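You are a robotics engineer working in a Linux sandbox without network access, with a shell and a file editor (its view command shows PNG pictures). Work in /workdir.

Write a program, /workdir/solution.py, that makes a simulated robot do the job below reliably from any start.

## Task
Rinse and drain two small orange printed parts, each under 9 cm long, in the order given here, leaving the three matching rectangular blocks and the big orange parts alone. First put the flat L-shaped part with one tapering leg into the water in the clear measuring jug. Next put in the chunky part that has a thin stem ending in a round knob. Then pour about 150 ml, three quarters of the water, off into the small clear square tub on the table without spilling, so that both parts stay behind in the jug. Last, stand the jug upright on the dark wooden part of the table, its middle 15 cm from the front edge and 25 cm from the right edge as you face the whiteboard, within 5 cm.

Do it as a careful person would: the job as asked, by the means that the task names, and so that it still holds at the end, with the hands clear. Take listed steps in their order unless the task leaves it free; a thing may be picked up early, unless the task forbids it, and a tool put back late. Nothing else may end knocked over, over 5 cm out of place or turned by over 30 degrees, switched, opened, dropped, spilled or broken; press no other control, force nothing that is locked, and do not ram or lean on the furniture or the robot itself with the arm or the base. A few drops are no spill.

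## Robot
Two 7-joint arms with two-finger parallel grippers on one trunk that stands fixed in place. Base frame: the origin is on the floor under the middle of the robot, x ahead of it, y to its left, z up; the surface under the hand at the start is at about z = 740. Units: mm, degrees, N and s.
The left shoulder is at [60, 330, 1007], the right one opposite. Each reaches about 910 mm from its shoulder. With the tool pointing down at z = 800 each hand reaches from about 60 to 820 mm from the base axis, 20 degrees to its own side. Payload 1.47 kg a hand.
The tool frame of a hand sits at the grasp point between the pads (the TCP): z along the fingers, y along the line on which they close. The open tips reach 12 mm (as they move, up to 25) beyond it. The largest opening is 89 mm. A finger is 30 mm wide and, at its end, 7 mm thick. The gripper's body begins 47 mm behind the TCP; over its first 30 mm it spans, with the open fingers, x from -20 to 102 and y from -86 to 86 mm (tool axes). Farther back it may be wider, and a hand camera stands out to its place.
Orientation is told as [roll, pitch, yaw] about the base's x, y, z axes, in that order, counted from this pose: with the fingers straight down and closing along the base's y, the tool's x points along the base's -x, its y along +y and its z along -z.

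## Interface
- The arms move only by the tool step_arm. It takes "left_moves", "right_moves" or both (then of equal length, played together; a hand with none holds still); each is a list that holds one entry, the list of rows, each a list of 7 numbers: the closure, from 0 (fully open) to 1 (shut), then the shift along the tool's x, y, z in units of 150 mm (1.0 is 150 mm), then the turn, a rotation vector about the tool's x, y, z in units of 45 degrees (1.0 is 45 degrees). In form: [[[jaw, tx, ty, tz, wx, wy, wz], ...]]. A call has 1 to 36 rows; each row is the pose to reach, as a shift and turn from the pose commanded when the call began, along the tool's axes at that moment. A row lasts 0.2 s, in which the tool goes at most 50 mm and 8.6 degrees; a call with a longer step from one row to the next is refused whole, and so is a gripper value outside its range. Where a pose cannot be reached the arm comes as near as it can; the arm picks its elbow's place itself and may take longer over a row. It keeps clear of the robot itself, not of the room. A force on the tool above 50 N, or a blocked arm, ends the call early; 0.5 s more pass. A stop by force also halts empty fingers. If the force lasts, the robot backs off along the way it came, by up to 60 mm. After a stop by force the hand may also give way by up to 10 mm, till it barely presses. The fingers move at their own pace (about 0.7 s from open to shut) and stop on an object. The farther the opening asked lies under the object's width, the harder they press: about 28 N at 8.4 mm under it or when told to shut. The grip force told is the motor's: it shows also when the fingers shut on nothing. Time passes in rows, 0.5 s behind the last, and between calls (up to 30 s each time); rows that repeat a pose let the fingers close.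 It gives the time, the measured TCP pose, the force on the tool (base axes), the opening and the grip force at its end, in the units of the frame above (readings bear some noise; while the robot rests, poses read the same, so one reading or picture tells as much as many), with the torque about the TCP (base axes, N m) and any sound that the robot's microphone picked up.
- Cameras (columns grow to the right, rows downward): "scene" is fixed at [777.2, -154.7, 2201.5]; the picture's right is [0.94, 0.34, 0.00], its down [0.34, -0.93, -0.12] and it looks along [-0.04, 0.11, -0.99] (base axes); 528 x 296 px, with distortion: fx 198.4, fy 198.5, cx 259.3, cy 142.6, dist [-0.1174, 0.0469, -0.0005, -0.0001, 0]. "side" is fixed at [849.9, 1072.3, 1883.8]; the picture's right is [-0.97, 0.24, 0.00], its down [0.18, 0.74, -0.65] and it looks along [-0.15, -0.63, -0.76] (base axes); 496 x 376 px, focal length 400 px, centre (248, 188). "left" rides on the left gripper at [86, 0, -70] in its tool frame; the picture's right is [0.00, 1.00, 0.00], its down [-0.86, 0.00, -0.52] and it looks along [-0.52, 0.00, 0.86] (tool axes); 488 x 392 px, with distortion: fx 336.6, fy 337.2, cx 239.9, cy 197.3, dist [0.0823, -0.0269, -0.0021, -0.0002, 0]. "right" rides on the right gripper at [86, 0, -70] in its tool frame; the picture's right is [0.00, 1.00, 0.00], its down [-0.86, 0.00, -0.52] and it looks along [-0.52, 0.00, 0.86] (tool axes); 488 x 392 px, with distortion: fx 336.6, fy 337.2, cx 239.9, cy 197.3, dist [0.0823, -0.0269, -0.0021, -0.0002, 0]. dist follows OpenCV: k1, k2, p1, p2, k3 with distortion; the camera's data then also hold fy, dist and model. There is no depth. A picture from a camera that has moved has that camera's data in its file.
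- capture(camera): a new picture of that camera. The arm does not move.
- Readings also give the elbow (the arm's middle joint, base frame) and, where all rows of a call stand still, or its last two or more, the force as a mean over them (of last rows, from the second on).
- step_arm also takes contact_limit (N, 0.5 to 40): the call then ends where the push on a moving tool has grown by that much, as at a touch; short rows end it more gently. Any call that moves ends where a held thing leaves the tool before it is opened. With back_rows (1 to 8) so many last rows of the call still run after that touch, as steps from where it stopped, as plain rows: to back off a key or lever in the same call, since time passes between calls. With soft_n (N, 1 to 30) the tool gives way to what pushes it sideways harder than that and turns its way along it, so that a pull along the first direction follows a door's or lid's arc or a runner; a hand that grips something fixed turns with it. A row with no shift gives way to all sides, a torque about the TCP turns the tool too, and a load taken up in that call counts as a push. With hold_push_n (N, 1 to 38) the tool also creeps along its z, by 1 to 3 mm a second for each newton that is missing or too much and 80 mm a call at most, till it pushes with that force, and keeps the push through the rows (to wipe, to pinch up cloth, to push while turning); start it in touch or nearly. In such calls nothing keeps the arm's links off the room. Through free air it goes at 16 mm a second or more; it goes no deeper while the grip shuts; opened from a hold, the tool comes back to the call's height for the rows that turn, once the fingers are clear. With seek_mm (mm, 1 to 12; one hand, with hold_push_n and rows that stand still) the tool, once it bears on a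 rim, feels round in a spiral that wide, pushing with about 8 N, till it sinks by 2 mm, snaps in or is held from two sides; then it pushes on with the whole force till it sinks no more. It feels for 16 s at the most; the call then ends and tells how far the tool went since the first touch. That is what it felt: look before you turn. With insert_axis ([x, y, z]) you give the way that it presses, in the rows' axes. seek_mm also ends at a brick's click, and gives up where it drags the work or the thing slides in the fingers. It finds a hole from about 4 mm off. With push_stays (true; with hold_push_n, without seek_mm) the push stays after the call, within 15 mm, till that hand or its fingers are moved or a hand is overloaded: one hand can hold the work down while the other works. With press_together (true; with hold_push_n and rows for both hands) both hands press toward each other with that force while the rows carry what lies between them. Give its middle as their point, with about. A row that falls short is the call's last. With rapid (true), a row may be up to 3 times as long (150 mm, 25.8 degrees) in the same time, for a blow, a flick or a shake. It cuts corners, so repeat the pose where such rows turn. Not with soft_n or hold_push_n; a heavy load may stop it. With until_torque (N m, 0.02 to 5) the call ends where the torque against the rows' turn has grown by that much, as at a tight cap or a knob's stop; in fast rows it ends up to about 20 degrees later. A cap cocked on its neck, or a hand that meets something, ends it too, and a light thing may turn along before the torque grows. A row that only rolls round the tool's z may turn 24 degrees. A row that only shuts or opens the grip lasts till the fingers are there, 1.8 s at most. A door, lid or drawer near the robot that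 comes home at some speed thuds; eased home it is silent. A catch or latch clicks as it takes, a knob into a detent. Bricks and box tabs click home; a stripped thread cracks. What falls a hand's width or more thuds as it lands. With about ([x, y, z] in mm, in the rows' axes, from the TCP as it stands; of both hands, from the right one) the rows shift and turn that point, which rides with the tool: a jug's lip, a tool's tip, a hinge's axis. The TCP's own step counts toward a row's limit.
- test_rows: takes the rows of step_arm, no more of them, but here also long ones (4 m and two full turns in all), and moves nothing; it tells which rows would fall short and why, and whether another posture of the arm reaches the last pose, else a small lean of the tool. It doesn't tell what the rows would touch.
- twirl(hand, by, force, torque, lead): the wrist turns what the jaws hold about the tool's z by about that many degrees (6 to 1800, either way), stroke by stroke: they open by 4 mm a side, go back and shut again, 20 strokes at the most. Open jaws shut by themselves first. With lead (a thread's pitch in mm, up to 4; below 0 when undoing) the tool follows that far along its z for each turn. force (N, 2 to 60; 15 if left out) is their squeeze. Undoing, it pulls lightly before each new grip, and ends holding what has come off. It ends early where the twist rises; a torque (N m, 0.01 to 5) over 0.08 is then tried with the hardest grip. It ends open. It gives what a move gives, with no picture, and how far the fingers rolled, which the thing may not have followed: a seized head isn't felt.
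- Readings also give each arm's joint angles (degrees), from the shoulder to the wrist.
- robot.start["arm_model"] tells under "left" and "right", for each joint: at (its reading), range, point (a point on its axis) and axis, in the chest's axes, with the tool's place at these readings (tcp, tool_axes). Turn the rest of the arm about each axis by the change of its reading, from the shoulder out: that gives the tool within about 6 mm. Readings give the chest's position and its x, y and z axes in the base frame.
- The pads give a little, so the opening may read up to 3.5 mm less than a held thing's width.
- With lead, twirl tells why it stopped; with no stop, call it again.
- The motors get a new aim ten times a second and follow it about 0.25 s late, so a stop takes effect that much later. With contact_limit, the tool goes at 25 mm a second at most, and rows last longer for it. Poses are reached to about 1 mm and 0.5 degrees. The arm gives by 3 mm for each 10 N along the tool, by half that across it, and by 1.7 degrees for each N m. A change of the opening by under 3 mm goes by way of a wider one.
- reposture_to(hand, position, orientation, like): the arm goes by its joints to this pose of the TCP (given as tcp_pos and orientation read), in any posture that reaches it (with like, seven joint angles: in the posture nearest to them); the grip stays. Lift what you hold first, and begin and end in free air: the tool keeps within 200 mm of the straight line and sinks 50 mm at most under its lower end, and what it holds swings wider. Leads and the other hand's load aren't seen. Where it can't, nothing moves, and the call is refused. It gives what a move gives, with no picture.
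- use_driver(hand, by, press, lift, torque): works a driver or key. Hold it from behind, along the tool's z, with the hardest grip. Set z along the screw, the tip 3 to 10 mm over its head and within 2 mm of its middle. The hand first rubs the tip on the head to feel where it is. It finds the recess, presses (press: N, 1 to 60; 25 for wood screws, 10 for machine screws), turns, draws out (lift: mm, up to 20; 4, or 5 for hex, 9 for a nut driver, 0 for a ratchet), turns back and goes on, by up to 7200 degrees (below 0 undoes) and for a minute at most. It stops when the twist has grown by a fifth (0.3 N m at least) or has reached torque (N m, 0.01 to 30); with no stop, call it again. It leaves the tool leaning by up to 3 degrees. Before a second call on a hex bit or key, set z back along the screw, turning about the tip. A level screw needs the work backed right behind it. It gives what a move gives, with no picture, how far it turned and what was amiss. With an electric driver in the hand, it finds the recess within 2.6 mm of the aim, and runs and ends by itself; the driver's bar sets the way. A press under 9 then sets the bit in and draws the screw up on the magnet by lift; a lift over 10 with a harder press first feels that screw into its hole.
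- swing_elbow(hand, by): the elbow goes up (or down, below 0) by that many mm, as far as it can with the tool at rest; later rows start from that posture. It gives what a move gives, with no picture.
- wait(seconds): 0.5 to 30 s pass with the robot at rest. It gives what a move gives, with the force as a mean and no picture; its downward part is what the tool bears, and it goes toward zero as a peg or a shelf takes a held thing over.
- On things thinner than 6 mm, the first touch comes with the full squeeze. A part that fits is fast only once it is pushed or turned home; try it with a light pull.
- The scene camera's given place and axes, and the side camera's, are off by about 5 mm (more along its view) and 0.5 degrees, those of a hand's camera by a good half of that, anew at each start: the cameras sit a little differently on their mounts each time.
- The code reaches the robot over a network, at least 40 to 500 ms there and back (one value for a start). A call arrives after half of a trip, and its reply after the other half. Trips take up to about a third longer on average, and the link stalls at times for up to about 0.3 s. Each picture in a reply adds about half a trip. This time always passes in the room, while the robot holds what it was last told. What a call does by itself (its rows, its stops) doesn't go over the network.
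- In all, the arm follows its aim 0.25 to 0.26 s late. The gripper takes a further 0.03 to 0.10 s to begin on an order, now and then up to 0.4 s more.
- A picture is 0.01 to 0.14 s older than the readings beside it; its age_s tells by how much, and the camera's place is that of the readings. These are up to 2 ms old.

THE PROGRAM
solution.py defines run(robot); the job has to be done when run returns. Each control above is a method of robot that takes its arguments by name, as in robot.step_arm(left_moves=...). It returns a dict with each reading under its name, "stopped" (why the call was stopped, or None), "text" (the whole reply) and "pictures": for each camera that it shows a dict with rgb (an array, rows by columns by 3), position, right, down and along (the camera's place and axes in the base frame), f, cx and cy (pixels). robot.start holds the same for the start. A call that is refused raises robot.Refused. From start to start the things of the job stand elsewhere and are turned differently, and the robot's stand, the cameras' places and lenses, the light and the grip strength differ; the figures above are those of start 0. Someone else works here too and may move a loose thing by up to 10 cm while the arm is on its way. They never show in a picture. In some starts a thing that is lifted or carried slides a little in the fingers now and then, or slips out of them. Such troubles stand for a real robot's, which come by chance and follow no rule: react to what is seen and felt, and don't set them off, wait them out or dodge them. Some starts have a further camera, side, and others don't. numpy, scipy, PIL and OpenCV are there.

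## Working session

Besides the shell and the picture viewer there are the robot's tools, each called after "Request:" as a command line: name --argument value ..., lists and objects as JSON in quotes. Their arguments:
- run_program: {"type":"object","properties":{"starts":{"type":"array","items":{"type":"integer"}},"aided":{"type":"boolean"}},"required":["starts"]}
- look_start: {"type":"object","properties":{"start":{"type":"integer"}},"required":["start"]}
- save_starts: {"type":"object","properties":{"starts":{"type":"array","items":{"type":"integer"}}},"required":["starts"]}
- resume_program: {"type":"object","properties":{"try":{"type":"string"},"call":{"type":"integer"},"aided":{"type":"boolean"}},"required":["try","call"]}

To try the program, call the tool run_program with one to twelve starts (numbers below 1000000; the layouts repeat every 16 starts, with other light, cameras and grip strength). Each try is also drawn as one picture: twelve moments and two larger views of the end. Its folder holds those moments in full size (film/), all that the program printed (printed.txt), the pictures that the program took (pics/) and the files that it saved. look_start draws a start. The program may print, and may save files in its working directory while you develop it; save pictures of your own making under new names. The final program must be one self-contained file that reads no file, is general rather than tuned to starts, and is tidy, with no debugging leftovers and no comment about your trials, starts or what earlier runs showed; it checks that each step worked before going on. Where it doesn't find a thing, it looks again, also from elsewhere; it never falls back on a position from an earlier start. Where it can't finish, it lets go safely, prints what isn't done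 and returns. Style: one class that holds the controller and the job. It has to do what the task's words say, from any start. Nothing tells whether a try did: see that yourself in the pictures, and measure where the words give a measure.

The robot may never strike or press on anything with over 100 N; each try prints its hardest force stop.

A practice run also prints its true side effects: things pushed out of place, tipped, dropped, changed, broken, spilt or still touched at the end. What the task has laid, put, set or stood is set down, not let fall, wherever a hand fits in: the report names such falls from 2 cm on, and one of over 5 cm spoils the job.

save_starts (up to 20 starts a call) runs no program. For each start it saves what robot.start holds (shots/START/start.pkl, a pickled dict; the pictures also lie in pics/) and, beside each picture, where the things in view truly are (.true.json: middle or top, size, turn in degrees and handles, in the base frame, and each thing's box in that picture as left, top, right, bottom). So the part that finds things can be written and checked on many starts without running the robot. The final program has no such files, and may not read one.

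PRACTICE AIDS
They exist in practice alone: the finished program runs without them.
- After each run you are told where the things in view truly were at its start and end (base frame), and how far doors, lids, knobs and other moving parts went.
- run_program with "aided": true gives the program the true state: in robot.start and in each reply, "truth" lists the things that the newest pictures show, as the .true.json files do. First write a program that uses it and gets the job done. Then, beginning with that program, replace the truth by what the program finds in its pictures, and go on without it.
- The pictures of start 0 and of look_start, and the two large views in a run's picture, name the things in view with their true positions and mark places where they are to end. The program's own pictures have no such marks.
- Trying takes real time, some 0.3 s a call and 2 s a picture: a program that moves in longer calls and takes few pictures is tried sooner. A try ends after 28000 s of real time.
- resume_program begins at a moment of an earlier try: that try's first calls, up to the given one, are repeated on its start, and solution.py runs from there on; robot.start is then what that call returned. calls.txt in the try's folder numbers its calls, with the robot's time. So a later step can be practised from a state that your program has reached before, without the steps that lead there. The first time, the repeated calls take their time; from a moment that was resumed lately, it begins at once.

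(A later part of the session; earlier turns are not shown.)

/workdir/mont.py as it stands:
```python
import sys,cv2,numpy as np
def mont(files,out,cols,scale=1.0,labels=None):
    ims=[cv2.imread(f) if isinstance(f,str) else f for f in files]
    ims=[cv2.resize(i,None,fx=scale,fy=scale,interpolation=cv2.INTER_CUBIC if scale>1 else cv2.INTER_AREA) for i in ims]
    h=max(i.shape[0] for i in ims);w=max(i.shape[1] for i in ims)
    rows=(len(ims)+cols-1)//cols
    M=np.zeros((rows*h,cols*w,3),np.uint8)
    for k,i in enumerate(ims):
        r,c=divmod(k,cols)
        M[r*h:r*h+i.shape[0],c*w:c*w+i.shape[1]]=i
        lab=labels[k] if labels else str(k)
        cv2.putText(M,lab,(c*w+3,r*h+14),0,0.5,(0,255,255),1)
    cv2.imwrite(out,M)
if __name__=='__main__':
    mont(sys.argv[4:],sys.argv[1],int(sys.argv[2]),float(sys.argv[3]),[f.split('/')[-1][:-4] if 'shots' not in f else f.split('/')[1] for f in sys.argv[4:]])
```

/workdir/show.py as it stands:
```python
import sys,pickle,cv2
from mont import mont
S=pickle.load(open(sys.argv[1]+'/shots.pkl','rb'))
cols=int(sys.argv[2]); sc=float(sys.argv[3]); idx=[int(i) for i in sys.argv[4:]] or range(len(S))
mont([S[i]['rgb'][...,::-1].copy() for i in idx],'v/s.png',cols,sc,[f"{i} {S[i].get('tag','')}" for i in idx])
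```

Request:
run_program --starts '[0,1,4,5,6,7,8,13]' --aided true

```text
start 0: the simulator could not run this start; take another

start 1: the program ran to its end; ended at 402 s after 90 calls; force stops 0; side effects: none; picture: runs/012_start1/film.png
truly, at the start (base frame, mm): printed gripper finger middle [669.0, 512.0, 747.0], turned -177.0 degrees; measuring jug middle [432.0, -25.0, 812.0], turned -90.0 degrees; printed pivot arm middle [762.0, -38.0, 753.0], turned 78.0 degrees; empty parts tub middle [383.0, 285.0, 782.0], turned -147.0 degrees; work table top [713.0, 190.0, 740.0], turned -90.0 degrees; signal wire middle [544.0, -16.0, 741.0]; signal wire middle [546.0, -14.0, 741.0]; bus adapter board middle [611.0, -120.0, 746.0], turned 164.0 degrees; block three brass insert middle [500.0, 170.0, 757.0], slid to 0.0 (shut 0.0, open 4.0); bus adapter board middle [612.0, -170.0, 746.0], turned -29.0 degrees; voltage converter board middle [607.0, -224.0, 748.0], turned 118.0 degrees; printed mount block middle [500.0, 170.0, 748.0], turned -87.0 degrees
truly, at the end (base frame, mm): printed gripper finger middle [669.0, 512.0, 747.0], turned -177.0 degrees; measuring jug middle [432.0, -25.0, 812.0], turned -90.0 degrees; printed pivot arm middle [762.0, -38.0, 753.0], turned 78.0 degrees; empty parts tub middle [383.0, 285.0, 782.0], turned -147.0 degrees; work table top [713.0, 190.0, 740.0], turned -90.0 degrees; harness wire middle [532.0, -571.0, 772.0]; cycloid disc middle [512.0, 480.0, 744.0], turned -90.0 degrees; heat shrink pack middle [667.0, -640.0, 872.0], turned -90.0 degrees; harness wire middle [543.0, -595.0, 772.0]; harness wire middle [518.0, -576.0, 756.0]; harness wire middle [540.0, -607.0, 767.0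]; harness wire middle [542.0, -559.0, 755.0]; new ring bearing middle [512.0, 390.0, 743.0], turned -90.0 degrees; harness wire middle [531.0, -649.0, 773.0]
truly, parts that move: block three brass insert slides from 0 (shut) to 4 (open) mm: 0 at the start, 0 to 0 on the way, 0 at the end; block two brass insert slides from 0 (shut) to 4 (open) mm: 0 at the start, 0 to 0 on the way, 0 at the end; block one brass insert slides from 0 (shut) to 4 (open) mm: 0 at the start, 0 to 0 on the way, 0 at the end; motor six rotor turns from 0 (shut) to 360 (open) degrees: 0 at the start, 0 to 0 on the way, 0 at the end; trip button slides from 0 (shut) to 3 (open) mm: -0 at the start, -0 to -0 on the way, -0 at the end; iron heat key slides from 0 (shut) to 2 (open) mm: -0 at the start, -0 to -0 on the way, -0 at the end; reset lever turns from 0 (shut) to 35 (open) degrees: 0.3 at the start, 0.3 to 0.3 on the way, 0.3 at the end
62 find the flat L-shaped part (666 506 -178) z 748
107 find the flat L-shaped part (773 -36 8) z 748
Stopped: the flat L-shaped part is not to be seen on the table. Not done: put the flat L-shaped part into the jug; put the chunky part with the knob into the jug; pour the water off; stand the jug at its place.

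start 4: the simulator could not run this start; take another

start 5: the simulator could not run this start; take another

start 6: the simulator could not run this start; take another

start 7: the simulator could not run this start; take another

start 8: the simulator could not run this start; take another

start 13: the simulator could not run this start; take another
```

```bash
cd /workdir; ls -la runs/012_* | head -40; free -m; ps aux --sort=-rss | head -8 | cut -c1-200; cat runs/012_start1/log.txt | cut -c1-200 | head -50
```

```text
runs/012_start0:
total 14636
drwxr-xr-x  4 agent agent     4096 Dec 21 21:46 .
drwxr-xr-x 41 agent agent     4096 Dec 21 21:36 ..
drwxr-xr-x  2 agent agent     4096 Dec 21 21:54 .link
-rw-r--r--  1 agent agent     3431 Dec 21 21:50 log.txt
drwxr-xr-x  2 agent agent     4096 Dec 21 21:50 pics
-rw-r--r--  1 agent agent      106 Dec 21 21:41 printed.txt
-rw-r--r--  1 agent agent 14899253 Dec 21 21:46 shots.pkl
-rw-r--r--  1 agent agent    60178 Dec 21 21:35 solution.py

runs/012_start1:
total 19180
drwxr-xr-x  4 agent agent     4096 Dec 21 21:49 .
drwxr-xr-x 41 agent agent     4096 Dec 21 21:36 ..
-rw-r--r--  1 agent agent     1819 Jan  1  1970 calls.txt
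drwxr-xr-x  2 agent agent     4096 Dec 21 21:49 film
-rw-r--r--  1 agent agent  1640259 Jan  1  1970 film.png
-rw-r--r--  1 agent agent     2556 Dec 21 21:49 log.txt
drwxr-xr-x  2 agent agent     4096 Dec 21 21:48 pics
-rw-r--r--  1 agent agent      313 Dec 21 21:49 printed.txt
-rw-r--r--  1 agent agent 17907162 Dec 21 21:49 shots.pkl
-rw-r--r--  1 agent agent    60178 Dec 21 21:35 solution.py

runs/012_start13:
total 12380
drwxr-xr-x  4 agent agent     4096 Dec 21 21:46 .
drwxr-xr-x 41 agent agent     4096 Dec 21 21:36 ..
drwxr-xr-x  2 agent agent     4096 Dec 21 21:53 .link
-rw-r--r--  1 agent agent     2602 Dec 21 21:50 log.txt
drwxr-xr-x  2 agent agent     4096 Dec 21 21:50 pics
-rw-r--r--  1 agent agent        0 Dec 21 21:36 printed.txt
-rw-r--r--  1 agent agent 12591160 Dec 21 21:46 shots.pkl
-rw-r--r--  1 agent agent    60178 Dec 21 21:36 solution.py

runs/012_start4:
total 12376
drwxr-xr-x  4 agent agent     4096 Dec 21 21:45 .
drwxr-xr-x 41 agent agent     4096 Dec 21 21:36 ..
drwxr-xr-x  2 agent agent     4096 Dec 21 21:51 .link
               total        used        free      shared  buff/cache   available
Mem:            3987         417        3403          13         387        3569
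Swap:              0           0           0
USER       PID %CPU %MEM    VSZ   RSS TTY      STAT START   TIME COMMAND
root         1  0.3  0.3  67588 13088 ?        S<Ll 18:00   0:55 /process_api --firecracker-init --addr 0.0.0.0:2024 --max-ws-buffer-size 32768 --block-local-connections --log-vsock-port 5002 --contro
agent      445  0.0  0.1   6136  5164 ?        Ss   18:00   0:00 bash /dev/fd/3
agent     3466  0.0  0.1   7112  4208 ?        R    21:55   0:00 ps aux --sort=-rss
agent     3459  0.0  0.0   6136  3424 ?        S    21:55   0:00 bash /dev/fd/3
agent     3468  0.0  0.0   7696  3348 ?        S    21:55   0:00 cut -c1-200
3 reposture right True [-45. -27.  -4. 121.  40.  88. -25.] 
8 reposture left True [  2. -19.  18.  97.   0.  81.  20.] 
8 look 0 left views
14 reposture left True [ 38. -14.   6. 128.  -7.  42.  19.] 
14 look 1 left look_down
14 locate the jug (431 -13 90) area 0
19 look 2 left views
27 look 3 left look_down
27 locate the tub (385 287 33) area 0
32 look 4 left views
32 find the flat L-shaped part (668 505 -179) z 748
32 pinch plan ('left', '0.37', array([677., 497., 768.]), 'az -29 lean 0 w 24')
48 reposture left True [-14.  28.  -1.  72.   1.  80. -44.] 
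55 look 5 left pick
62 look 6 left look_down
62 find the flat L-shaped part (666 506 -178) z 748
62 pinch plan ('left', '0.37', array([676., 498., 768.]), 'az -28 lean 0 w 24')
79 look 7 left pick
86 look 8 left look_down
97 reposture right True [ 25. -24.  -5. 137. -44.  20.  57.] 
97 look 9 right views
105 reposture right True [-21. -30. -22. 122.  32.  81. -18.] 
107 reposture left True [ 21.  -7.   3. 111. -26.  36.  41.] 
107 look 10 left views
107 find the flat L-shaped part (773 -36 8) z 748
107 pinch plan ('left', '0.83', array([748., -23., 772.]), 'az -22 lean 20 w 23')
127 look 11 left pick
134 look 12 left look_down
148 reposture left True [-23. -15.  -7. 119.  31.  36. -52.] 
148 look 13 left views
157 look 14 right views
166 reposture left True [ -1. -20.  19.  97.   1.  80.  19.] 
166 look 15 left views
178 look 16 right views
184 reposture right True [-41. -27.  -8. 121.  39.  86. -24.] 
187 look 17 left views
197 look 18 right views
204 reposture left True [-24. -37.  22. 145.  38.  22. -28.] 
204 look 19 left views
215 reposture right True [ 25. -24.  -6. 137. -44.  20.  58.] 
215 look 20 right views
222 reposture right True [-20. -30. -22. 122.  32.  81. -18.] 
225 reposture left True [ 20.  -8.   4. 111. -25.  35.  41.] 
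225 look 21 left views
233 reposture left True [-23. -15.  -7. 119.  31.  36. -51.] 
233 look 22 left views
249 look 23 right views
267 reposture left True [ -0. -20.  19.  97.   1.  80.  19.] 
267 look 24 left views
285 reposture right True [  3. -16.  22.  93.  -2.  81.  26.] 
```

```bash
cd /workdir && grep -v "pinch plan" m_all.txt | grep -v "job is done\|poured" | cut -c1-130 | paste - - - | sed 's/array//g; s/  */ /g' | cut -c1-220; echo; grep -c "job is done" m_rand.txt; grep -B1 -A8 "Stopped\|Trace" m_rand.txt | cut -c1-170 | head -50
```

```text
== 0 (482 -10 90) (457 135 -2) (684 448 -92) (679 2 -21)	 130 hold ('left', ([-73., 0., 130.]), ([ 47., 39., 5., 65., -12., 87., -38.])) 6s	 end 268 s, cpu 37, worst 0.33 [0. 0.]
== 1 (432 -10 90) (383 285 -147) (669 512 -177) (762 -38 78)	 130 hold ('left', ([-77., 0., 130.]), ([ 62., 45., -11., 58., -7., 98., -37.])) 7s	 end 279 s, cpu 38, worst 0.34 [ 0. -0.]
== 2 (482 -110 90) (423 162 -146) (672 304 -131) (770 -200 -118)	 132 hold ('right', ([-77., 0., 130.]), ([ 7., -5., -3., 131., 30., 56., 77.])) 13s	 end 268 s, cpu 45, worst 0.32 [-0. 0.]
== 3 (532 -110 90) (487 163 -13) (761 242 118) (745 -25 -159)	 146 hold ('right', ([-77., 0., 130.]), ([ 9., 4., -5., 121., 30., 58., 76.])) 3s	 end 284 s, cpu 37, worst 0.51 [-0. 0.]
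== 4 (473 -132 -45) (415 41 -6) (666 213 -8) (694 -127 -103)	 127 hold ('right', ([-77., 0., 130.]), ([ 45., -3., 6., 128., -29., 61., -69.])) 5s	 end 263 s, cpu 30, worst 0.36 [ 0. -0.]
== 5 (482 -110 90) (467 218 82) (699 187 -64) (762 -188 162)	 130 hold ('left', ([-69., 0., 133.]), ([ 50., 42., -0., 61., 0., 77., -40.])) 13s	 end 272 s, cpu 57, worst 0.41 [ 0. -0.]
== 6 (432 -210 90) (393 84 -141) (674 323 -8) (832 -274 11)	 134 hold ('right', ([-77., 0., 130.]), ([-19., -13., 7., 138., 29., 64., 63.])) 12s	 end 273 s, cpu 127, worst 0.42 [-0. 0.]
== 7 (483 -10 90) (453 117 -75) (744 389 132) (695 46 -23)	 132 hold ('right', ([-77., 0., 130.]), ([ 22., -2., -4., 128., 32., 50., 88.])) 19s	 end 266 s, cpu 74, worst 0.33 [-0. 0.]
== 8 (429 -131 -52) (396 66 -51) (608 322 4) (849 -128 -90)	 133 hold ('right', ([-77., 0., 130.]), ([ 48., -3., 6., 127., -26., 66., -60.])) 30s	 end 268 s, cpu 102, worst 0.40 [-0. -0.]
== 9 (482 -60 90) (448 229 -80) (715 346 -152) (690 -33 -141)	 131 hold ('left', ([-69., 0., 133.]), ([ 42., 32., 7., 77., -4., 71., -40.])) 8s	 end 272 s, cpu 91, worst 0.34 [0. 0.]
== 10 (482 -110 90) (421 183 -121) (754 336 -80) (786 -158 -105)	 128 hold ('right', ([-73., 0., 130.]), ([ 14., -5., -3., 129., 18., 54., 90.])) 19s	 end 266 s, cpu 99, worst 0.40 [-0. 0.]
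== 11 (483 -10 90) (444 191 -16) (626 292 179) (813 -64 -29)	 132 hold ('left', ([-73., 0., 130.]), ([ 47., 39., 5., 65., -12., 87., -38.])) 10s	 end 272 s, cpu 79, worst 0.14 [0. 0.]
== 12 (432 -60 90) (404 84 169) (647 353 132) (789 -96 154)	 134 hold ('right', ([-77., 0., 130.]), ([ 1., -14., 11., 140., 35., 53., 81.])) 17s	 end 270 s, cpu 50, worst 0.36 [-0. 0.]
== 13 (412 -11 -113) (370 160 179) (629 372 6) (658 18 23)	 133 hold ('left', ([-77., 0., 130.]), ([ 25., 1., -4., 123., 29., 60., 72.])) 23s	 end 274 s, cpu 55, worst 0.31 [-0. -0.]
== 14 (418 -133 -118) (398 228 -49) (663 214 150) (632 -116 12)	 129 hold ('left', ([-77., 0., 130.]), ([ 39., 15., -6., 106., 31., 60., 79.])) 13s	 end 273 s, cpu 38, worst 0.35 [-0. -0.]
== 15 (533 -60 90) (464 86 137) (747 271 29) (826 -111 98)	 136 hold ('right', ([-77., 0., 130.]), ([ 15., 5., -6., 120., 31., 55., 81.])) 10s	 end 270 s, cpu 35, worst 0.37 [ 0. -0.]

27
```

```bash
cd /workdir && pkill -f mock.py; for s in 0 4 5 6 7 8 13; do echo "== $s"; tail -n 3 runs/012_start$s/log.txt | cut -c1-160; ls -la --time-style=full-iso runs/012_start$s/log.txt runs/012_start$s/.link | cut -c24-120; done; echo; grep -v "look\|reposture" runs/012_start0/log.txt | cut -c1-170
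```

```text
== 0
313 look 35 right dry
313 look 36 left dry
313 look 37 side dry
t 3431 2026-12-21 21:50:45.015295894 +0000 runs/012_start0/log.txt



t 4096 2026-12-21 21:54:30.439303663 +0000 .
t 4096 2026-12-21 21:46:09.627286403 +0000 ..
t 3794 1970-01-01 00:00:00.000000000 +0000 answer0
t 2804 1970-01-01 00:00:00.000000000 +0000 answer1
t 4106 1970-01-01 00:00:00.000000000 +0000 answer10
t 4103 1970-01-01 00:00:00.000000000 +0000 answer100
t 4143 1970-01-01 00:00:00.000000000 +0000 answer101
t 2544 1970-01-01 00:00:00.000000000 +0000 answer102
t 2544 1970-01-01 00:00:00.000000000 +0000 answer103
t 2542 1970-01-01 00:00:00.000000000 +0000 answer104
t 2542 1970-01-01 00:00:00.000000000 +0000 answer105
t 4060 1970-01-01 00:00:00.000000000 +0000 answer106
t 2406 1970-01-01 00:00:00.000000000 +0000 answer11
t 4039 1970-01-01 00:00:00.000000000 +0000 answer12
t 4191 1970-01-01 00:00:00.000000000 +0000 answer13
t 2649 1970-01-01 00:00:00.000000000 +0000 answer14
t 4356 1970-01-01 00:00:00.000000000 +0000 answer15
t 4192 1970-01-01 00:00:00.000000000 +0000 answer16
t 4342 1970-01-01 00:00:00.000000000 +0000 answer17
t 4196 1970-01-01 00:00:00.000000000 +0000 answer18
t 4159 1970-01-01 00:00:00.000000000 +0000 answer19
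t 2788 1970-01-01 00:00:00.000000000 +0000 answer2
t 4106 1970-01-01 00:00:00.000000000 +0000 answer20
t 4133 1970-01-01 00:00:00.000000000 +0000 answer21
t 2592 1970-01-01 00:00:00.000000000 +0000 answer22
t 4147 1970-01-01 00:00:00.000000000 +0000 answer23
t 2574 1970-01-01 00:00:00.000000000 +0000 answer24
t 4275 1970-01-01 00:00:00.000000000 +0000 answer25
t 4129 1970-01-01 00:00:00.000000000 +0000 answer26
t 4291 1970-01-01 00:00:00.000000000 +0000 answer27
t 4080 1970-01-01 00:00:00.000000000 +0000 answer28
t 4136 1970-01-01 00:00:00.000000000 +0000 answer29
t 1369 1970-01-01 00:00:00.000000000 +0000 answer3
t 2557 1970-01-01 00:00:00.000000000 +0000 answer30
t 2943 1970-01-01 00:00:00.000000000 +0000 answer31
t 3770 1970-01-01 00:00:00.000000000 +0000 answer32
t 2317 1970-01-01 00:00:00.000000000 +0000 answer33
t 4024 1970-01-01 00:00:00.000000000 +0000 answer34
t 4162 1970-01-01 00:00:00.000000000 +0000 answer35
t 2627 1970-01-01 00:00:00.000000000 +0000 answer36
t 4340 1970-01-01 00:00:00.000000000 +0000 answer37
t 4180 1970-01-01 00:00:00.000000000 +0000 answer38
t 4328 1970-01-01 00:00:00.000000000 +0000 answer39
t 3969 1970-01-01 00:00:00.000000000 +0000 answer4
t 4182 1970-01-01 00:00:00.000000000 +0000 answer40
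t 4498 1970-01-01 00:00:00.000000000 +0000 answer41
t 2608 1970-01-01 00:00:00.000000000 +0000 answer42
t 4313 1970-01-01 00:00:00.000000000 +0000 answer43
t 4311 1970-01-01 00:00:00.000000000 +0000 answer44
t 4323 1970-01-01 00:00:00.000000000 +0000 answer45
t 4157 1970-01-01 00:00:00.000000000 +0000 answer46
t 4146 1970-01-01 00:00:00.000000000 +0000 answer47
t 2595 1970-01-01 00:00:00.000000000 +0000 answer48
t 4203 1970-01-01 00:00:00.000000000 +0000 answer49
t 2558 1970-01-01 00:00:00.000000000 +0000 answer5
t 2608 1970-01-01 00:00:00.000000000 +0000 answer50
t 4033 1970-01-01 00:00:00.000000000 +0000 answer51
t 4161 1970-01-01 00:00:00.000000000 +0000 answer52
t 2566 1970-01-01 00:00:00.000000000 +0000 answer53
t 4285 1970-01-01 00:00:00.000000000 +0000 answer54
t 4114 1970-01-01 00:00:00.000000000 +0000 answer55
t 4280 1970-01-01 00:00:00.000000000 +0000 answer56
t 4120 1970-01-01 00:00:00.000000000 +0000 answer57
t 4121 1970-01-01 00:00:00.000000000 +0000 answer58
t 4116 1970-01-01 00:00:00.000000000 +0000 answer59
t 2794 1970-01-01 00:00:00.000000000 +0000 answer6
t 4121 1970-01-01 00:00:00.000000000 +0000 answer60
t 2525 1970-01-01 00:00:00.000000000 +0000 answer61
t 4079 1970-01-01 00:00:00.000000000 +0000 answer62
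t 2526 1970-01-01 00:00:00.000000000 +0000 answer63
t 4242 1970-01-01 00:00:00.000000000 +0000 answer64
t 4075 1970-01-01 00:00:00.000000000 +0000 answer65
t 4233 1970-01-01 00:00:00.000000000 +0000 answer66
t 4075 1970-01-01 00:00:00.000000000 +0000 answer67
t 4081 1970-01-01 00:00:00.000000000 +0000 answer68
t 2520 1970-01-01 00:00:00.000000000 +0000 answer69
t 1369 1970-01-01 00:00:00.000000000 +0000 answer7
t 2709 1970-01-01 00:00:00.000000000 +0000 answer70
t 1146 1970-01-01 00:00:00.000000000 +0000 answer71
t 2516 1970-01-01 00:00:00.000000000 +0000 answer72
t  961 1970-01-01 00:00:00.000000000 +0000 answer73
t 4083 1970-01-01 00:00:00.000000000 +0000 answer74
t 2522 1970-01-01 00:00:00.000000000 +0000 answer75
t 4083 1970-01-01 00:00:00.000000000 +0000 answer76
t 2563 1970-01-01 00:00:00.000000000 +0000 answer77
t 2585 1970-01-01 00:00:00.000000000 +0000 answer78
t 1146 1970-01-01 00:00:00.000000000 +0000 answer79
t 4001 1970-01-01 00:00:00.000000000 +0000 answer8
t 1516 1970-01-01 00:00:00.000000000 +0000 answer80
t 1514 1970-01-01 00:00:00.000000000 +0000 answer81
t 4058 1970-01-01 00:00:00.000000000 +0000 answer82
t 4174 1970-01-01 00:00:00.000000000 +0000 answer83
t 2623 1970-01-01 00:00:00.000000000 +0000 answer84
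t 4338 1970-01-01 00:00:00.000000000 +0000 answer85
t 4174 1970-01-01 00:00:00.000000000 +0000 answer86
t 4363 1970-01-01 00:00:00.000000000 +0000 answer87
t 4195 1970-01-01 00:00:00.000000000 +0000 answer88
t 4217 1970-01-01 00:00:00.000000000 +0000 answer89
t 2553 1970-01-01 00:00:00.000000000 +0000 answer9
t 4194 1970-01-01 00:00:00.000000000 +0000 answer90
t 2631 1970-01-01 00:00:00.000000000 +0000 answer91
t 2631 1970-01-01 00:00:00.000000000 +0000 answer92
t 2619 1970-01-01 00:00:00.000000000 +0000 answer93
t 2619 1970-01-01 00:00:00.000000000 +0000 answer94
t 4179 1970-01-01 00:00:00.000000000 +0000 answer95
t 2630 1970-01-01 00:00:00.000000000 +0000 answer96
t 2630 1970-01-01 00:00:00.000000000 +0000 answer97
t 2628 1970-01-01 00:00:00.000000000 +0000 answer98
t 2628 1970-01-01 00:00:00.000000000 +0000 answer99
t  366 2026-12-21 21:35:58.106278782 +0000 call1
t 1294 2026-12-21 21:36:45.771266970 +0000 call10
t 2715 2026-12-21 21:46:58.227288078 +0000 call100
t   58 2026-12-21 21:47:39.273442358 +0000 call101
t   63 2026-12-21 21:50:25.805492238 +0000 call102
t   63 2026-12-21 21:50:29.628418557 +0000 call103
t   62 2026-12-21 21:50:33.895585478 +0000 call104
t   62 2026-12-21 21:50:38.954795688 +0000 call105
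t 3277 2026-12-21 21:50:45.037587928 +0000 call106
t 3194 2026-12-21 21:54:30.439303663 +0000 call107
t   62 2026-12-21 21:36:50.026448570 +0000 call11
t  340 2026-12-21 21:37:28.408311460 +0000 call12
t 4719 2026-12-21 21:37:41.427268888 +0000 call13
t   62 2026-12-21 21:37:48.857261629 +0000 call14
t  191 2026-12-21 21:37:56.400745571 +0000 call15
t 3870 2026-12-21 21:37:58.698760012 +0000 call16
t  156 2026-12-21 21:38:02.872430375 +0000 call17
t  955 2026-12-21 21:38:04.111269670 +0000 call18
t 1210 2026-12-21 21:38:08.596370416 +0000 call19
t  362 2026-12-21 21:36:01.231622300 +0000 call2
t 2146 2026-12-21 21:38:12.644508088 +0000 call20
t 1517 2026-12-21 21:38:16.611270101 +0000 call21
t   62 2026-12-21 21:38:19.676641161 +0000 call22
t 4737 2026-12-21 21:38:26.487216615 +0000 call23
t   62 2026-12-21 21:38:44.197491495 +0000 call24
t  191 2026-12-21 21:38:47.408419315 +0000 call25
t 1515 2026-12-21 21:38:50.135271256 +0000 call26
t  175 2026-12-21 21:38:54.012971930 +0000 call27
t  652 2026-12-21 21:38:56.787271485 +0000 call28
t 1054 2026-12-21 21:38:58.822803028 +0000 call29
t   62 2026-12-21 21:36:04.359893338 +0000 call3
t   62 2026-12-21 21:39:00.976655894 +0000 call30
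t  363 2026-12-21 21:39:06.823271831 +0000 call31
t  364 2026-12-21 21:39:16.564475988 +0000 call32
t   63 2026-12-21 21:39:21.527250114 +0000 call33
t  338 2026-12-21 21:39:56.168218041 +0000 call34
t 4722 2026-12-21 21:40:32.123274771 +0000 call35
t   63 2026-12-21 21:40:40.266085166 +0000 call36
t  209 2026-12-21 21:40:49.963275386 +0000 call37
t 4065 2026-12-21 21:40:53.694521978 +0000 call38
t  175 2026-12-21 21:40:58.994313549 +0000 call39
t  333 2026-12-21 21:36:12.247135072 +0000 call4
t  948 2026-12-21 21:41:01.381430972 +0000 call40
t 1199 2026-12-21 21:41:06.867275969 +0000 call41
t   63 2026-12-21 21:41:10.949344211 +0000 call42
t  192 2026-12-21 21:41:12.246158427 +0000 call43
t  648 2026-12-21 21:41:13.618310807 +0000 call44
t  195 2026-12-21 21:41:15.190327588 +0000 call45
t  650 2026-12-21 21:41:18.739276378 +0000 call46
t 1017 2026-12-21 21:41:21.775276482 +0000 call47
t   63 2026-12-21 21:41:23.898140539 +0000 call48
t 1026 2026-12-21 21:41:35.282514637 +0000 call49
t   62 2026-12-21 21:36:15.768595729 +0000 call5
t   63 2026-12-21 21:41:39.508531915 +0000 call50
t  338 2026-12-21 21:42:04.011277938 +0000 call51
t 4844 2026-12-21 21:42:18.856434909 +0000 call52
t   63 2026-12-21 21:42:28.182340042 +0000 call53
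t  191 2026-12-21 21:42:34.851279001 +0000 call54
t 3971 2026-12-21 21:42:40.083769363 +0000 call55
t  157 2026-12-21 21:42:48.070678876 +0000 call56
t 1081 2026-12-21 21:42:51.135279562 +0000 call57
t 1217 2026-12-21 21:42:55.352378174 +0000 call58
t 1026 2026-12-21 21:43:00.259279877 +0000 call59
t  362 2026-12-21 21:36:21.825513142 +0000 call6
t 1520 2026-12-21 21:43:03.699279995 +0000 call60
t   63 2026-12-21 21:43:07.816902645 +0000 call61
t 4695 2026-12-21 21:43:14.857620270 +0000 call62
t   63 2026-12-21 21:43:32.544085401 +0000 call63
t  136 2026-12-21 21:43:34.523557142 +0000 call64
t  847 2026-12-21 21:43:37.267281152 +0000 call65
t  141 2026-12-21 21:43:42.174246440 +0000 call66
t  432 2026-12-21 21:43:44.718251834 +0000 call67
t 1051 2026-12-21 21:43:47.903397455 +0000 call68
t   63 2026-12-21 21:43:50.456393099 +0000 call69
t   62 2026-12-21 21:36:25.030197800 +0000 call7
t 2067 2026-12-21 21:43:55.887281794 +0000 call70
t   63 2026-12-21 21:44:01.493484937 +0000 call71
t  910 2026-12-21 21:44:08.209542315 +0000 call72
t   63 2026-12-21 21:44:12.396276918 +0000 call73
t 2219 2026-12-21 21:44:18.416902410 +0000 call74
t   63 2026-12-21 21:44:23.717285143 +0000 call75
t 1049 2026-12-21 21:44:31.287283014 +0000 call76
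t   63 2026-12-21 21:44:35.014151926 +0000 call77
t  366 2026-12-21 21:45:01.347284050 +0000 call78
t   63 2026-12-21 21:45:13.138266662 +0000 call79
t  332 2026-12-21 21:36:34.384610001 +0000 call8
t   63 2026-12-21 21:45:14.996250872 +0000 call80
t   62 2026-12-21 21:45:16.783284582 +0000 call81
t  355 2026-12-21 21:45:18.447284639 +0000 call82
t 2768 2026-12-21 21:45:22.375511626 +0000 call83
t   62 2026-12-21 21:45:28.147284973 +0000 call84
t  190 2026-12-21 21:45:35.412451075 +0000 call85
t 2813 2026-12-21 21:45:39.330737122 +0000 call86
t  192 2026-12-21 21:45:44.006410359 +0000 call87
t 1091 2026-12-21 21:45:49.623024280 +0000 call88
t   57 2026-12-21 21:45:55.057325723 +0000 call89
t   62 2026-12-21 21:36:39.329275978 +0000 call9
t 1472 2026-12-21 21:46:00.707286096 +0000 call90
t   63 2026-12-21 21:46:09.747860070 +0000 call91
t   63 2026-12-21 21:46:12.486248257 +0000 call92
t   62 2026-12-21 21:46:15.471587796 +0000 call93
t   62 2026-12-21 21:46:18.227338375 +0000 call94
t 1273 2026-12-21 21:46:22.003764270 +0000 call95
t   63 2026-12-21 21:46:42.242114099 +0000 call96
t   63 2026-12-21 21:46:45.764663486 +0000 call97
t   62 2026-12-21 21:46:49.481484948 +0000 call98
t   62 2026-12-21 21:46:53.987829597 +0000 call99
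t    5 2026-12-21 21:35:56.335265266 +0000 pid
t    0 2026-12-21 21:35:57.787265316 +0000 up
== 4
274 look 31 right dry
274 look 32 left dry
274 look 33 side dry
t 2662 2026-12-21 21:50:17.335294940 +0000 runs/012_start4/log.txt



t 4096 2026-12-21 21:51:16.399296976 +0000 .
t 4096 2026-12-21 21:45:35.859285239 +0000 ..
t 3795 1970-01-01 00:00:00.000000000 +0000 answer0
t 2224 1970-01-01 00:00:00.000000000 +0000 answer1
t 3412 1970-01-01 00:00:00.000000000 +0000 answer10
t 1855 1970-01-01 00:00:00.000000000 +0000 answer11
t 3967 1970-01-01 00:00:00.000000000 +0000 answer12
t 4073 1970-01-01 00:00:00.000000000 +0000 answer13
t 2532 1970-01-01 00:00:00.000000000 +0000 answer14
t 4241 1970-01-01 00:00:00.000000000 +0000 answer15
t 4073 1970-01-01 00:00:00.000000000 +0000 answer16
t 4252 1970-01-01 00:00:00.000000000 +0000 answer17
t 4080 1970-01-01 00:00:00.000000000 +0000 answer18
t 4082 1970-01-01 00:00:00.000000000 +0000 answer19
t 2224 1970-01-01 00:00:00.000000000 +0000 answer2
t 4145 1970-01-01 00:00:00.000000000 +0000 answer20
t 4176 1970-01-01 00:00:00.000000000 +0000 answer21
t 2629 1970-01-01 00:00:00.000000000 +0000 answer22
t 4176 1970-01-01 00:00:00.000000000 +0000 answer23
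t 2629 1970-01-01 00:00:00.000000000 +0000 answer24
t 4344 1970-01-01 00:00:00.000000000 +0000 answer25
t 4166 1970-01-01 00:00:00.000000000 +0000 answer26
t 4336 1970-01-01 00:00:00.000000000 +0000 answer27
t 4174 1970-01-01 00:00:00.000000000 +0000 answer28
t 4170 1970-01-01 00:00:00.000000000 +0000 answer29
t  815 1970-01-01 00:00:00.000000000 +0000 answer3
t 2597 1970-01-01 00:00:00.000000000 +0000 answer30
t 2382 1970-01-01 00:00:00.000000000 +0000 answer31
t 3920 1970-01-01 00:00:00.000000000 +0000 answer32
t 2483 1970-01-01 00:00:00.000000000 +0000 answer33
t 4182 1970-01-01 00:00:00.000000000 +0000 answer34
t 4162 1970-01-01 00:00:00.000000000 +0000 answer35
t 2622 1970-01-01 00:00:00.000000000 +0000 answer36
t 4323 1970-01-01 00:00:00.000000000 +0000 answer37
t 4171 1970-01-01 00:00:00.000000000 +0000 answer38
t 4345 1970-01-01 00:00:00.000000000 +0000 answer39
t 4182 1970-01-01 00:00:00.000000000 +0000 answer4
t 4191 1970-01-01 00:00:00.000000000 +0000 answer40
t 4170 1970-01-01 00:00:00.000000000 +0000 answer41
t 4184 1970-01-01 00:00:00.000000000 +0000 answer42
t 4181 1970-01-01 00:00:00.000000000 +0000 answer43
t 2632 1970-01-01 00:00:00.000000000 +0000 answer44
t 4189 1970-01-01 00:00:00.000000000 +0000 answer45
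t 2632 1970-01-01 00:00:00.000000000 +0000 answer46
t 4341 1970-01-01 00:00:00.000000000 +0000 answer47
t 4187 1970-01-01 00:00:00.000000000 +0000 answer48
t 4343 1970-01-01 00:00:00.000000000 +0000 answer49
t 2627 1970-01-01 00:00:00.000000000 +0000 answer5
t 4187 1970-01-01 00:00:00.000000000 +0000 answer50
t 4189 1970-01-01 00:00:00.000000000 +0000 answer51
t 2601 1970-01-01 00:00:00.000000000 +0000 answer52
t 2252 1970-01-01 00:00:00.000000000 +0000 answer53
t  821 1970-01-01 00:00:00.000000000 +0000 answer54
t 2380 1970-01-01 00:00:00.000000000 +0000 answer55
t  821 1970-01-01 00:00:00.000000000 +0000 answer56
t 3493 1970-01-01 00:00:00.000000000 +0000 answer57
t 2077 1970-01-01 00:00:00.000000000 +0000 answer58
t 4152 1970-01-01 00:00:00.000000000 +0000 answer59
t 2360 1970-01-01 00:00:00.000000000 +0000 answer6
t 2601 1970-01-01 00:00:00.000000000 +0000 answer60
t 2601 1970-01-01 00:00:00.000000000 +0000 answer61
t 2599 1970-01-01 00:00:00.000000000 +0000 answer62
t 2599 1970-01-01 00:00:00.000000000 +0000 answer63
t 3773 1970-01-01 00:00:00.000000000 +0000 answer64
t 4082 1970-01-01 00:00:00.000000000 +0000 answer65
t 2507 1970-01-01 00:00:00.000000000 +0000 answer66
t 4222 1970-01-01 00:00:00.000000000 +0000 answer67
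t 4107 1970-01-01 00:00:00.000000000 +0000 answer68
t 4265 1970-01-01 00:00:00.000000000 +0000 answer69
t  815 1970-01-01 00:00:00.000000000 +0000 answer7
t 4125 1970-01-01 00:00:00.000000000 +0000 answer70
< truncated lines 306-1196 >
...39:17.527379550 +0000 call33
t   62 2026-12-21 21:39:21.978288170 +0000 call34
t 4586 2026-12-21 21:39:31.523373551 +0000 call35
t   62 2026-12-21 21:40:07.682082124 +0000 call36
t  191 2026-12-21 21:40:13.215274119 +0000 call37
t 1532 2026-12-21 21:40:16.899198744 +0000 call38
t  175 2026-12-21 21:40:21.382838425 +0000 call39
t  342 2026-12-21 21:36:10.373177980 +0000 call4
t  660 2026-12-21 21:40:24.679274515 +0000 call40
t  365 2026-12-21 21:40:27.406806668 +0000 call41
t   62 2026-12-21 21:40:29.521465702 +0000 call42
t  368 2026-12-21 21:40:37.447398889 +0000 call43
t  366 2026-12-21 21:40:44.183993360 +0000 call44
t   63 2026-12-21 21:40:47.007275284 +0000 call45
t 1144 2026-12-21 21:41:43.603277235 +0000 call46
t 2933 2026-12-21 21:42:01.256046053 +0000 call47
t 2944 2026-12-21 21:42:06.711278031 +0000 call48
t   63 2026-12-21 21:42:12.169987348 +0000 call49
t   62 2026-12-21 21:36:13.825088773 +0000 call5
t  193 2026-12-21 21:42:23.051587703 +0000 call50
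t 4318 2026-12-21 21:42:29.087278802 +0000 call51
t  196 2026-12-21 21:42:37.651366489 +0000 call52
t 1093 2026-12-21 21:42:41.670763821 +0000 call53
t 1197 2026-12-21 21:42:46.323279396 +0000 call54
t 1536 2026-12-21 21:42:50.928533588 +0000 call55
t 1660 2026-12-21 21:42:55.527279713 +0000 call56
t   63 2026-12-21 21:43:00.018401890 +0000 call57
t 4709 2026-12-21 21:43:04.087280008 +0000 call58
t   63 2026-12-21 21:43:18.398199386 +0000 call59
t 1553 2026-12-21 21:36:19.743266073 +0000 call6
t  174 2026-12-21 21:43:19.727280547 +0000 call60
t 1372 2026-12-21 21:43:22.214171403 +0000 call61
t  196 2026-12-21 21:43:27.662267119 +0000 call62
t  659 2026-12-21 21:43:30.137411770 +0000 call63
t 1294 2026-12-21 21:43:33.041158528 +0000 call64
t   63 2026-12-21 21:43:36.234289662 +0000 call65
t  324 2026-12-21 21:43:41.817626143 +0000 call66
t   63 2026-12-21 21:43:46.722353720 +0000 call67
t  768 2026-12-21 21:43:52.983302077 +0000 call68
t   63 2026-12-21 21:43:56.702118231 +0000 call69
t   62 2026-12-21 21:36:23.232999957 +0000 call7
t 2211 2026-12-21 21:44:04.963008448 +0000 call70
t   63 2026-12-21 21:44:10.508368796 +0000 call71
t 1183 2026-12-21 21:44:14.811282446 +0000 call72
t   63 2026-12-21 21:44:18.460378157 +0000 call73
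t   63 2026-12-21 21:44:46.277356566 +0000 call74
t   62 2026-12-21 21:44:54.398343062 +0000 call75
t   62 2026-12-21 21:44:55.649341277 +0000 call76
t 1961 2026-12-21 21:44:57.172056377 +0000 call77
t 2797 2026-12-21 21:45:00.919284035 +0000 call78
t   63 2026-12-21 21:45:05.857202906 +0000 call79
t 1270 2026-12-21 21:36:33.623266551 +0000 call8
t  191 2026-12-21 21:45:11.764062883 +0000 call80
t 2927 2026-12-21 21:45:15.475284537 +0000 call81
t  157 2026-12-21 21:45:20.198265831 +0000 call82
t 1070 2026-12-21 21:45:25.866293365 +0000 call83
t   57 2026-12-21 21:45:31.950170724 +0000 call84
t 1524 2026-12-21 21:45:37.203285286 +0000 call85
t   63 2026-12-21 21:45:45.074211031 +0000 call86
t   63 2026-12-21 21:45:46.799202966 +0000 call87
t   62 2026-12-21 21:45:48.603285678 +0000 call88
t   62 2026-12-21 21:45:50.243858808 +0000 call89
t   62 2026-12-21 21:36:37.106178985 +0000 call9
t 2119 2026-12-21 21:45:53.847226443 +0000 call90
t   63 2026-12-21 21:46:18.162265956 +0000 call91
t   63 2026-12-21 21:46:21.017089627 +0000 call92
t   62 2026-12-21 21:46:24.028367675 +0000 call93
t   62 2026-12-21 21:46:26.432126518 +0000 call94
t 2767 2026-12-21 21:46:29.129121506 +0000 call95
t   58 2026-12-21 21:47:06.913631470 +0000 call96
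t   63 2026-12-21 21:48:15.285581896 +0000 call97
t   63 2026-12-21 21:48:18.499290844 +0000 call98
t   62 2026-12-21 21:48:20.887619117 +0000 call99
t    5 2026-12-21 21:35:52.675688128 +0000 pid
t    0 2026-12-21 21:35:54.095265189 +0000 up
== 13
264 look 31 right dry
264 look 32 left dry
264 look 33 side dry
t 2602 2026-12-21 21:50:39.927295719 +0000 runs/012_start13/log.txt



t 4096 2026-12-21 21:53:48.863729847 +0000 .
t 4096 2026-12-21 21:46:06.471286294 +0000 ..
t 4684 1970-01-01 00:00:00.000000000 +0000 answer0
t 4077 1970-01-01 00:00:00.000000000 +0000 answer1
t 4083 1970-01-01 00:00:00.000000000 +0000 answer10
t 2548 1970-01-01 00:00:00.000000000 +0000 answer11
t 4000 1970-01-01 00:00:00.000000000 +0000 answer12
t 4132 1970-01-01 00:00:00.000000000 +0000 answer13
t 2530 1970-01-01 00:00:00.000000000 +0000 answer14
t 4231 1970-01-01 00:00:00.000000000 +0000 answer15
t 4071 1970-01-01 00:00:00.000000000 +0000 answer16
t 4239 1970-01-01 00:00:00.000000000 +0000 answer17
t 4077 1970-01-01 00:00:00.000000000 +0000 answer18
t 4078 1970-01-01 00:00:00.000000000 +0000 answer19
t 3475 1970-01-01 00:00:00.000000000 +0000 answer2
t 4065 1970-01-01 00:00:00.000000000 +0000 answer20
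t 4065 1970-01-01 00:00:00.000000000 +0000 answer21
t 2553 1970-01-01 00:00:00.000000000 +0000 answer22
t 4094 1970-01-01 00:00:00.000000000 +0000 answer23
t 2553 1970-01-01 00:00:00.000000000 +0000 answer24
t 4253 1970-01-01 00:00:00.000000000 +0000 answer25
t 4095 1970-01-01 00:00:00.000000000 +0000 answer26
t 4255 1970-01-01 00:00:00.000000000 +0000 answer27
t 4102 1970-01-01 00:00:00.000000000 +0000 answer28
t 4095 1970-01-01 00:00:00.000000000 +0000 answer29
t 2066 1970-01-01 00:00:00.000000000 +0000 answer3
t 2554 1970-01-01 00:00:00.000000000 +0000 answer30
t 3924 1970-01-01 00:00:00.000000000 +0000 answer31
t 4037 1970-01-01 00:00:00.000000000 +0000 answer32
t 2602 1970-01-01 00:00:00.000000000 +0000 answer33
t 4161 1970-01-01 00:00:00.000000000 +0000 answer34
t 4142 1970-01-01 00:00:00.000000000 +0000 answer35
t 2633 1970-01-01 00:00:00.000000000 +0000 answer36
t 4326 1970-01-01 00:00:00.000000000 +0000 answer37
t 4184 1970-01-01 00:00:00.000000000 +0000 answer38
t 4346 1970-01-01 00:00:00.000000000 +0000 answer39
t 4094 1970-01-01 00:00:00.000000000 +0000 answer4
t 4186 1970-01-01 00:00:00.000000000 +0000 answer40
t 4171 1970-01-01 00:00:00.000000000 +0000 answer41
t 4179 1970-01-01 00:00:00.000000000 +0000 answer42
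t 4168 1970-01-01 00:00:00.000000000 +0000 answer43
t 2502 1970-01-01 00:00:00.000000000 +0000 answer44
t 4055 1970-01-01 00:00:00.000000000 +0000 answer45
t 2502 1970-01-01 00:00:00.000000000 +0000 answer46
t 4208 1970-01-01 00:00:00.000000000 +0000 answer47
t 4056 1970-01-01 00:00:00.000000000 +0000 answer48
t 4210 1970-01-01 00:00:00.000000000 +0000 answer49
t 2551 1970-01-01 00:00:00.000000000 +0000 answer5
t 3905 1970-01-01 00:00:00.000000000 +0000 answer50
t 3909 1970-01-01 00:00:00.000000000 +0000 answer51
t 2509 1970-01-01 00:00:00.000000000 +0000 answer52
t 2991 1970-01-01 00:00:00.000000000 +0000 answer53
t 1804 1970-01-01 00:00:00.000000000 +0000 answer54
t 2676 1970-01-01 00:00:00.000000000 +0000 answer55
t 1101 1970-01-01 00:00:00.000000000 +0000 answer56
t 3449 1970-01-01 00:00:00.000000000 +0000 answer57
t 2361 1970-01-01 00:00:00.000000000 +0000 answer58
t 4122 1970-01-01 00:00:00.000000000 +0000 answer59
t 3601 1970-01-01 00:00:00.000000000 +0000 answer6
t 2511 1970-01-01 00:00:00.000000000 +0000 answer60
t 3068 1970-01-01 00:00:00.000000000 +0000 answer61
t 1619 1970-01-01 00:00:00.000000000 +0000 answer62
t 2359 1970-01-01 00:00:00.000000000 +0000 answer63
t 2357 1970-01-01 00:00:00.000000000 +0000 answer64
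t 3977 1970-01-01 00:00:00.000000000 +0000 answer65
t 4052 1970-01-01 00:00:00.000000000 +0000 answer66
t 2497 1970-01-01 00:00:00.000000000 +0000 answer67
t 4202 1970-01-01 00:00:00.000000000 +0000 answer68
t 4042 1970-01-01 00:00:00.000000000 +0000 answer69
t 2066 1970-01-01 00:00:00.000000000 +0000 answer7
t 4216 1970-01-01 00:00:00.000000000 +0000 answer70
t 4058 1970-01-01 00:00:00.000000000 +0000 answer71
t 4088 1970-01-01 00:00:00.000000000 +0000 answer72
t 4065 1970-01-01 00:00:00.000000000 +0000 answer73
t 2500 1970-01-01 00:00:00.000000000 +0000 answer74
t 2500 1970-01-01 00:00:00.000000000 +0000 answer75
t 2498 1970-01-01 00:00:00.000000000 +0000 answer76
t 2498 1970-01-01 00:00:00.000000000 +0000 answer77
t 4180 1970-01-01 00:00:00.000000000 +0000 answer78
t 2591 1970-01-01 00:00:00.000000000 +0000 answer79
t 4007 1970-01-01 00:00:00.000000000 +0000 answer8
t 2591 1970-01-01 00:00:00.000000000 +0000 answer80
t 2489 1970-01-01 00:00:00.000000000 +0000 answer81
t 2489 1970-01-01 00:00:00.000000000 +0000 answer82
t 4097 1970-01-01 00:00:00.000000000 +0000 answer83
t 4117 1970-01-01 00:00:00.000000000 +0000 answer84
t 2516 1970-01-01 00:00:00.000000000 +0000 answer85
t 2516 1970-01-01 00:00:00.000000000 +0000 answer86
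t 2548 1970-01-01 00:00:00.000000000 +0000 answer87
t 2548 1970-01-01 00:00:00.000000000 +0000 answer88
t 4127 1970-01-01 00:00:00.000000000 +0000 answer89
t 2546 1970-01-01 00:00:00.000000000 +0000 answer9
t  368 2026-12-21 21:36:28.155442664 +0000 call1
t 1251 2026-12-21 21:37:35.655268689 +0000 call10
t   62 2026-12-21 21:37:39.206447359 +0000 call11
t  320 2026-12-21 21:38:19.563851849 +0000 call12
t 4703 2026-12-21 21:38:39.216727735 +0000 call13
t   62 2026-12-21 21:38:46.774856017 +0000 call14
t  208 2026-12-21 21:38:53.286140953 +0000 call15
t 3871 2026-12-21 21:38:55.331271435 +0000 call16
t  174 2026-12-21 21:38:59.323156950 +0000 call17
t 1082 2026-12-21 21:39:00.574078350 +0000 call18
t 1219 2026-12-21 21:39:06.123341174 +0000 call19
t  364 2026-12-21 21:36:31.759266487 +0000 call2
t 2022 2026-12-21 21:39:11.788470683 +0000 call20
t 1519 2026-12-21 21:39:17.744079916 +0000 call21
t   62 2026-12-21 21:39:22.462362672 +0000 call22
t 4664 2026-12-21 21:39:32.943272732 +0000 call23
t   62 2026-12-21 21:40:07.677445089 +0000 call24
t  174 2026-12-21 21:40:12.923274109 +0000 call25
t 1529 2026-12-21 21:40:16.819366398 +0000 call26
t  197 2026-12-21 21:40:21.155787862 +0000 call27
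t  660 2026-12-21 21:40:24.223274499 +0000 call28
t 1298 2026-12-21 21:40:27.091274598 +0000 call29
t   62 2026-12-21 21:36:35.756658077 +0000 call3
t   62 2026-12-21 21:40:29.936079592 +0000 call30
t 2055 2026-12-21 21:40:38.748534305 +0000 call31
t  365 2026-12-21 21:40:45.903275246 +0000 call32
t   63 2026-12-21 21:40:48.903275349 +0000 call33
t 1548 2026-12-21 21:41:43.907277245 +0000 call34
t 5043 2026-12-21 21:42:02.096860500 +0000 call35
t   63 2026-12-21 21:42:10.740872290 +0000 call36
t  154 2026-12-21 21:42:19.140316826 +0000 call37
t 3763 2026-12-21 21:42:22.839278587 +0000 call38
t  120 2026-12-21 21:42:29.239278807 +0000 call39
t 1396 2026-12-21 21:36:49.508842300 +0000 call4
t  489 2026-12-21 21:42:31.158444885 +0000 call40
t  885 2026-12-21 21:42:35.172187766 +0000 call41
t 1199 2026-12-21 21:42:39.993492836 +0000 call42
t 1520 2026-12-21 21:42:43.803279309 +0000 call43
t   63 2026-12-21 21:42:47.970297083 +0000 call44
t 4879 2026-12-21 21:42:52.307279602 +0000 call45
t   63 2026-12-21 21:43:06.083076418 +0000 call46
t  210 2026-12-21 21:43:07.646378314 +0000 call47
t 1517 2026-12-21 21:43:09.943262314 +0000 call48
t  196 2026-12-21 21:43:14.671271584 +0000 call49
t   62 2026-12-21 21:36:55.622248601 +0000 call5
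t  651 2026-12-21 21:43:16.691552820 +0000 call50
t 1042 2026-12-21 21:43:19.294961785 +0000 call51
t   63 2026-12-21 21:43:22.038210705 +0000 call52
t 2068 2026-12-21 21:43:27.835280827 +0000 call53
t   63 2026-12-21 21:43:35.250004885 +0000 call54
t  909 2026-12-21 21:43:40.610710276 +0000 call55
t   63 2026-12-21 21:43:45.222014451 +0000 call56
t 2203 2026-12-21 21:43:53.157593447 +0000 call57
t   63 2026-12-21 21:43:59.632713986 +0000 call58
t 1022 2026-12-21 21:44:06.650794163 +0000 call59
t 1416 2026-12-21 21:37:07.715267726 +0000 call6
t   63 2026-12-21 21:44:10.217231892 +0000 call60
t  367 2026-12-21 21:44:58.430361620 +0000 call61
t   63 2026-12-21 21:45:13.895284482 +0000 call62
t   63 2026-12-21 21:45:15.770328960 +0000 call63
t   62 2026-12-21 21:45:17.043284591 +0000 call64
t  336 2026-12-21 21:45:18.983782674 +0000 call65
t 2810 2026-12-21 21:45:22.331284773 +0000 call66
t   62 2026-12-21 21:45:27.166352263 +0000 call67
t  191 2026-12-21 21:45:34.343168946 +0000 call68
t 2998 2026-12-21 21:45:38.128694147 +0000 call69
t   62 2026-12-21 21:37:13.270678814 +0000 call7
t  196 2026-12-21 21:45:42.944061954 +0000 call70
t 1080 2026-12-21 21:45:47.536182397 +0000 call71
t   57 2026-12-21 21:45:53.128164096 +0000 call72
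t 1494 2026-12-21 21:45:58.041399093 +0000 call73
t   63 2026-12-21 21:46:06.564419882 +0000 call74
t   63 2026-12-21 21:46:10.010220807 +0000 call75
t   62 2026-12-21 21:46:12.699753891 +0000 call76
t   62 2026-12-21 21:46:15.339286600 +0000 call77
t 1997 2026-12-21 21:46:19.952138475 +0000 call78
t   63 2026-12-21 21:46:44.717164883 +0000 call79
t  363 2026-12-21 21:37:26.619268378 +0000 call8
t   63 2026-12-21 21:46:47.697132374 +0000 call80
t   62 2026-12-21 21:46:51.172027455 +0000 call81
t   62 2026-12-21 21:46:54.907287964 +0000 call82
t 2707 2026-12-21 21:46:58.296817795 +0000 call83
t   58 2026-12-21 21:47:36.535289398 +0000 call84
t   63 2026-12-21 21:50:22.634921408 +0000 call85
t   63 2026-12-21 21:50:26.788486672 +0000 call86
t   62 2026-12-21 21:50:30.351543566 +0000 call87
t   62 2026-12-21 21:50:35.843957402 +0000 call88
t 3079 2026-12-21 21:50:39.947295719 +0000 call89
t   62 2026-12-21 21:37:31.611406784 +0000 call9
t 3108 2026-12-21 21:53:48.863729847 +0000 call90
t    5 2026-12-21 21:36:22.670096651 +0000 pid
t    0 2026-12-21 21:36:26.587266309 +0000 up

13 locate the jug (486 -10 91) area 0
23 locate the tub (460 137 -2) area 0
27 find the flat L-shaped part (692 447 -92) z 748
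27 pinch plan ('left', '0.37', array([700., 456., 768.]), 'az 58 lean 0 w 24')
59 pinched True 23.9
71 still there True
81 release [490. -10. 860.] 23.9 [-0.1, -0.3, -0.7]
82 TRUTH printed gripper finger [475.0, -3.0, 841.0] -150.0 -> [474.0, -3.0, 768.0] -151.0 1
91 locate the jug (485 -9 91) area 2039
99 find the chunky part with the knob (687 -8 -21) z 750
99 pinch plan ('right', '0.14', array([679., -13., 770.]), 'az 69 lean 20 w 46')
137 pinched True 45.6
142 STOP right [644. -25. 979.] [0.3, 0.8, 2.2] w 45.6 0.3 stopped in row 8 (right hand): the held thing left the tool; the commanded pose is now the measured one []
142 release [644. -25. 979.] 0.3 [0.3, 0.8, 2.2]
151 locate the jug (482 -6 90) area 2069
157 find the chunky part with the knob (676 8 -36) z 750
157 pinch plan ('right', '0.14', array([668.,   4., 770.]), 'az 54 lean 20 w 46')
192 pinched True 45.6
202 still there True
212 release [480.  -6. 861.] 45.6 [-0.2, -0.4, -0.4]
213 TRUTH printed gripper finger [474.0, -3.0, 768.0] -151.0 -> [479.0, 9.0, 769.0] -141.0 25
213 TRUTH printed pivot arm [483.0, -2.0, 837.0] -30.0 -> [487.0, -18.0, 779.0] -20.0 25
221 locate the jug (484 -6 90) area 3835
231 goal [ 429. -170.]
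238 locate the tub (459 139 -2) area 0
242 locate the jug (484 -6 90) area 3864
242 hold ('left', array([-73.,   0., 130.]), array([ 46.,  39.,   5.,  66., -12.,  87., -38.])) 16s
264 still there True
278 weigh 1.5 3.80 tool [486. -79. 884.] 21.8 [-0.3, 0.0, -0.03]
281 take True 21.8
292 tip az 71 20.0 -> 50.0 [  26.   -4.   -1.  125.   40.   62. -105.]
313 weigh 20.0 3.99 tool [421.  34. 978.] 21.8 [0.04, -0.02, -0.02]
```

```bash
cd /workdir && python3 show.py runs/012_start1 4 0.85 4 5 6 7 10 11 12 8
```

```text
(no output)
```

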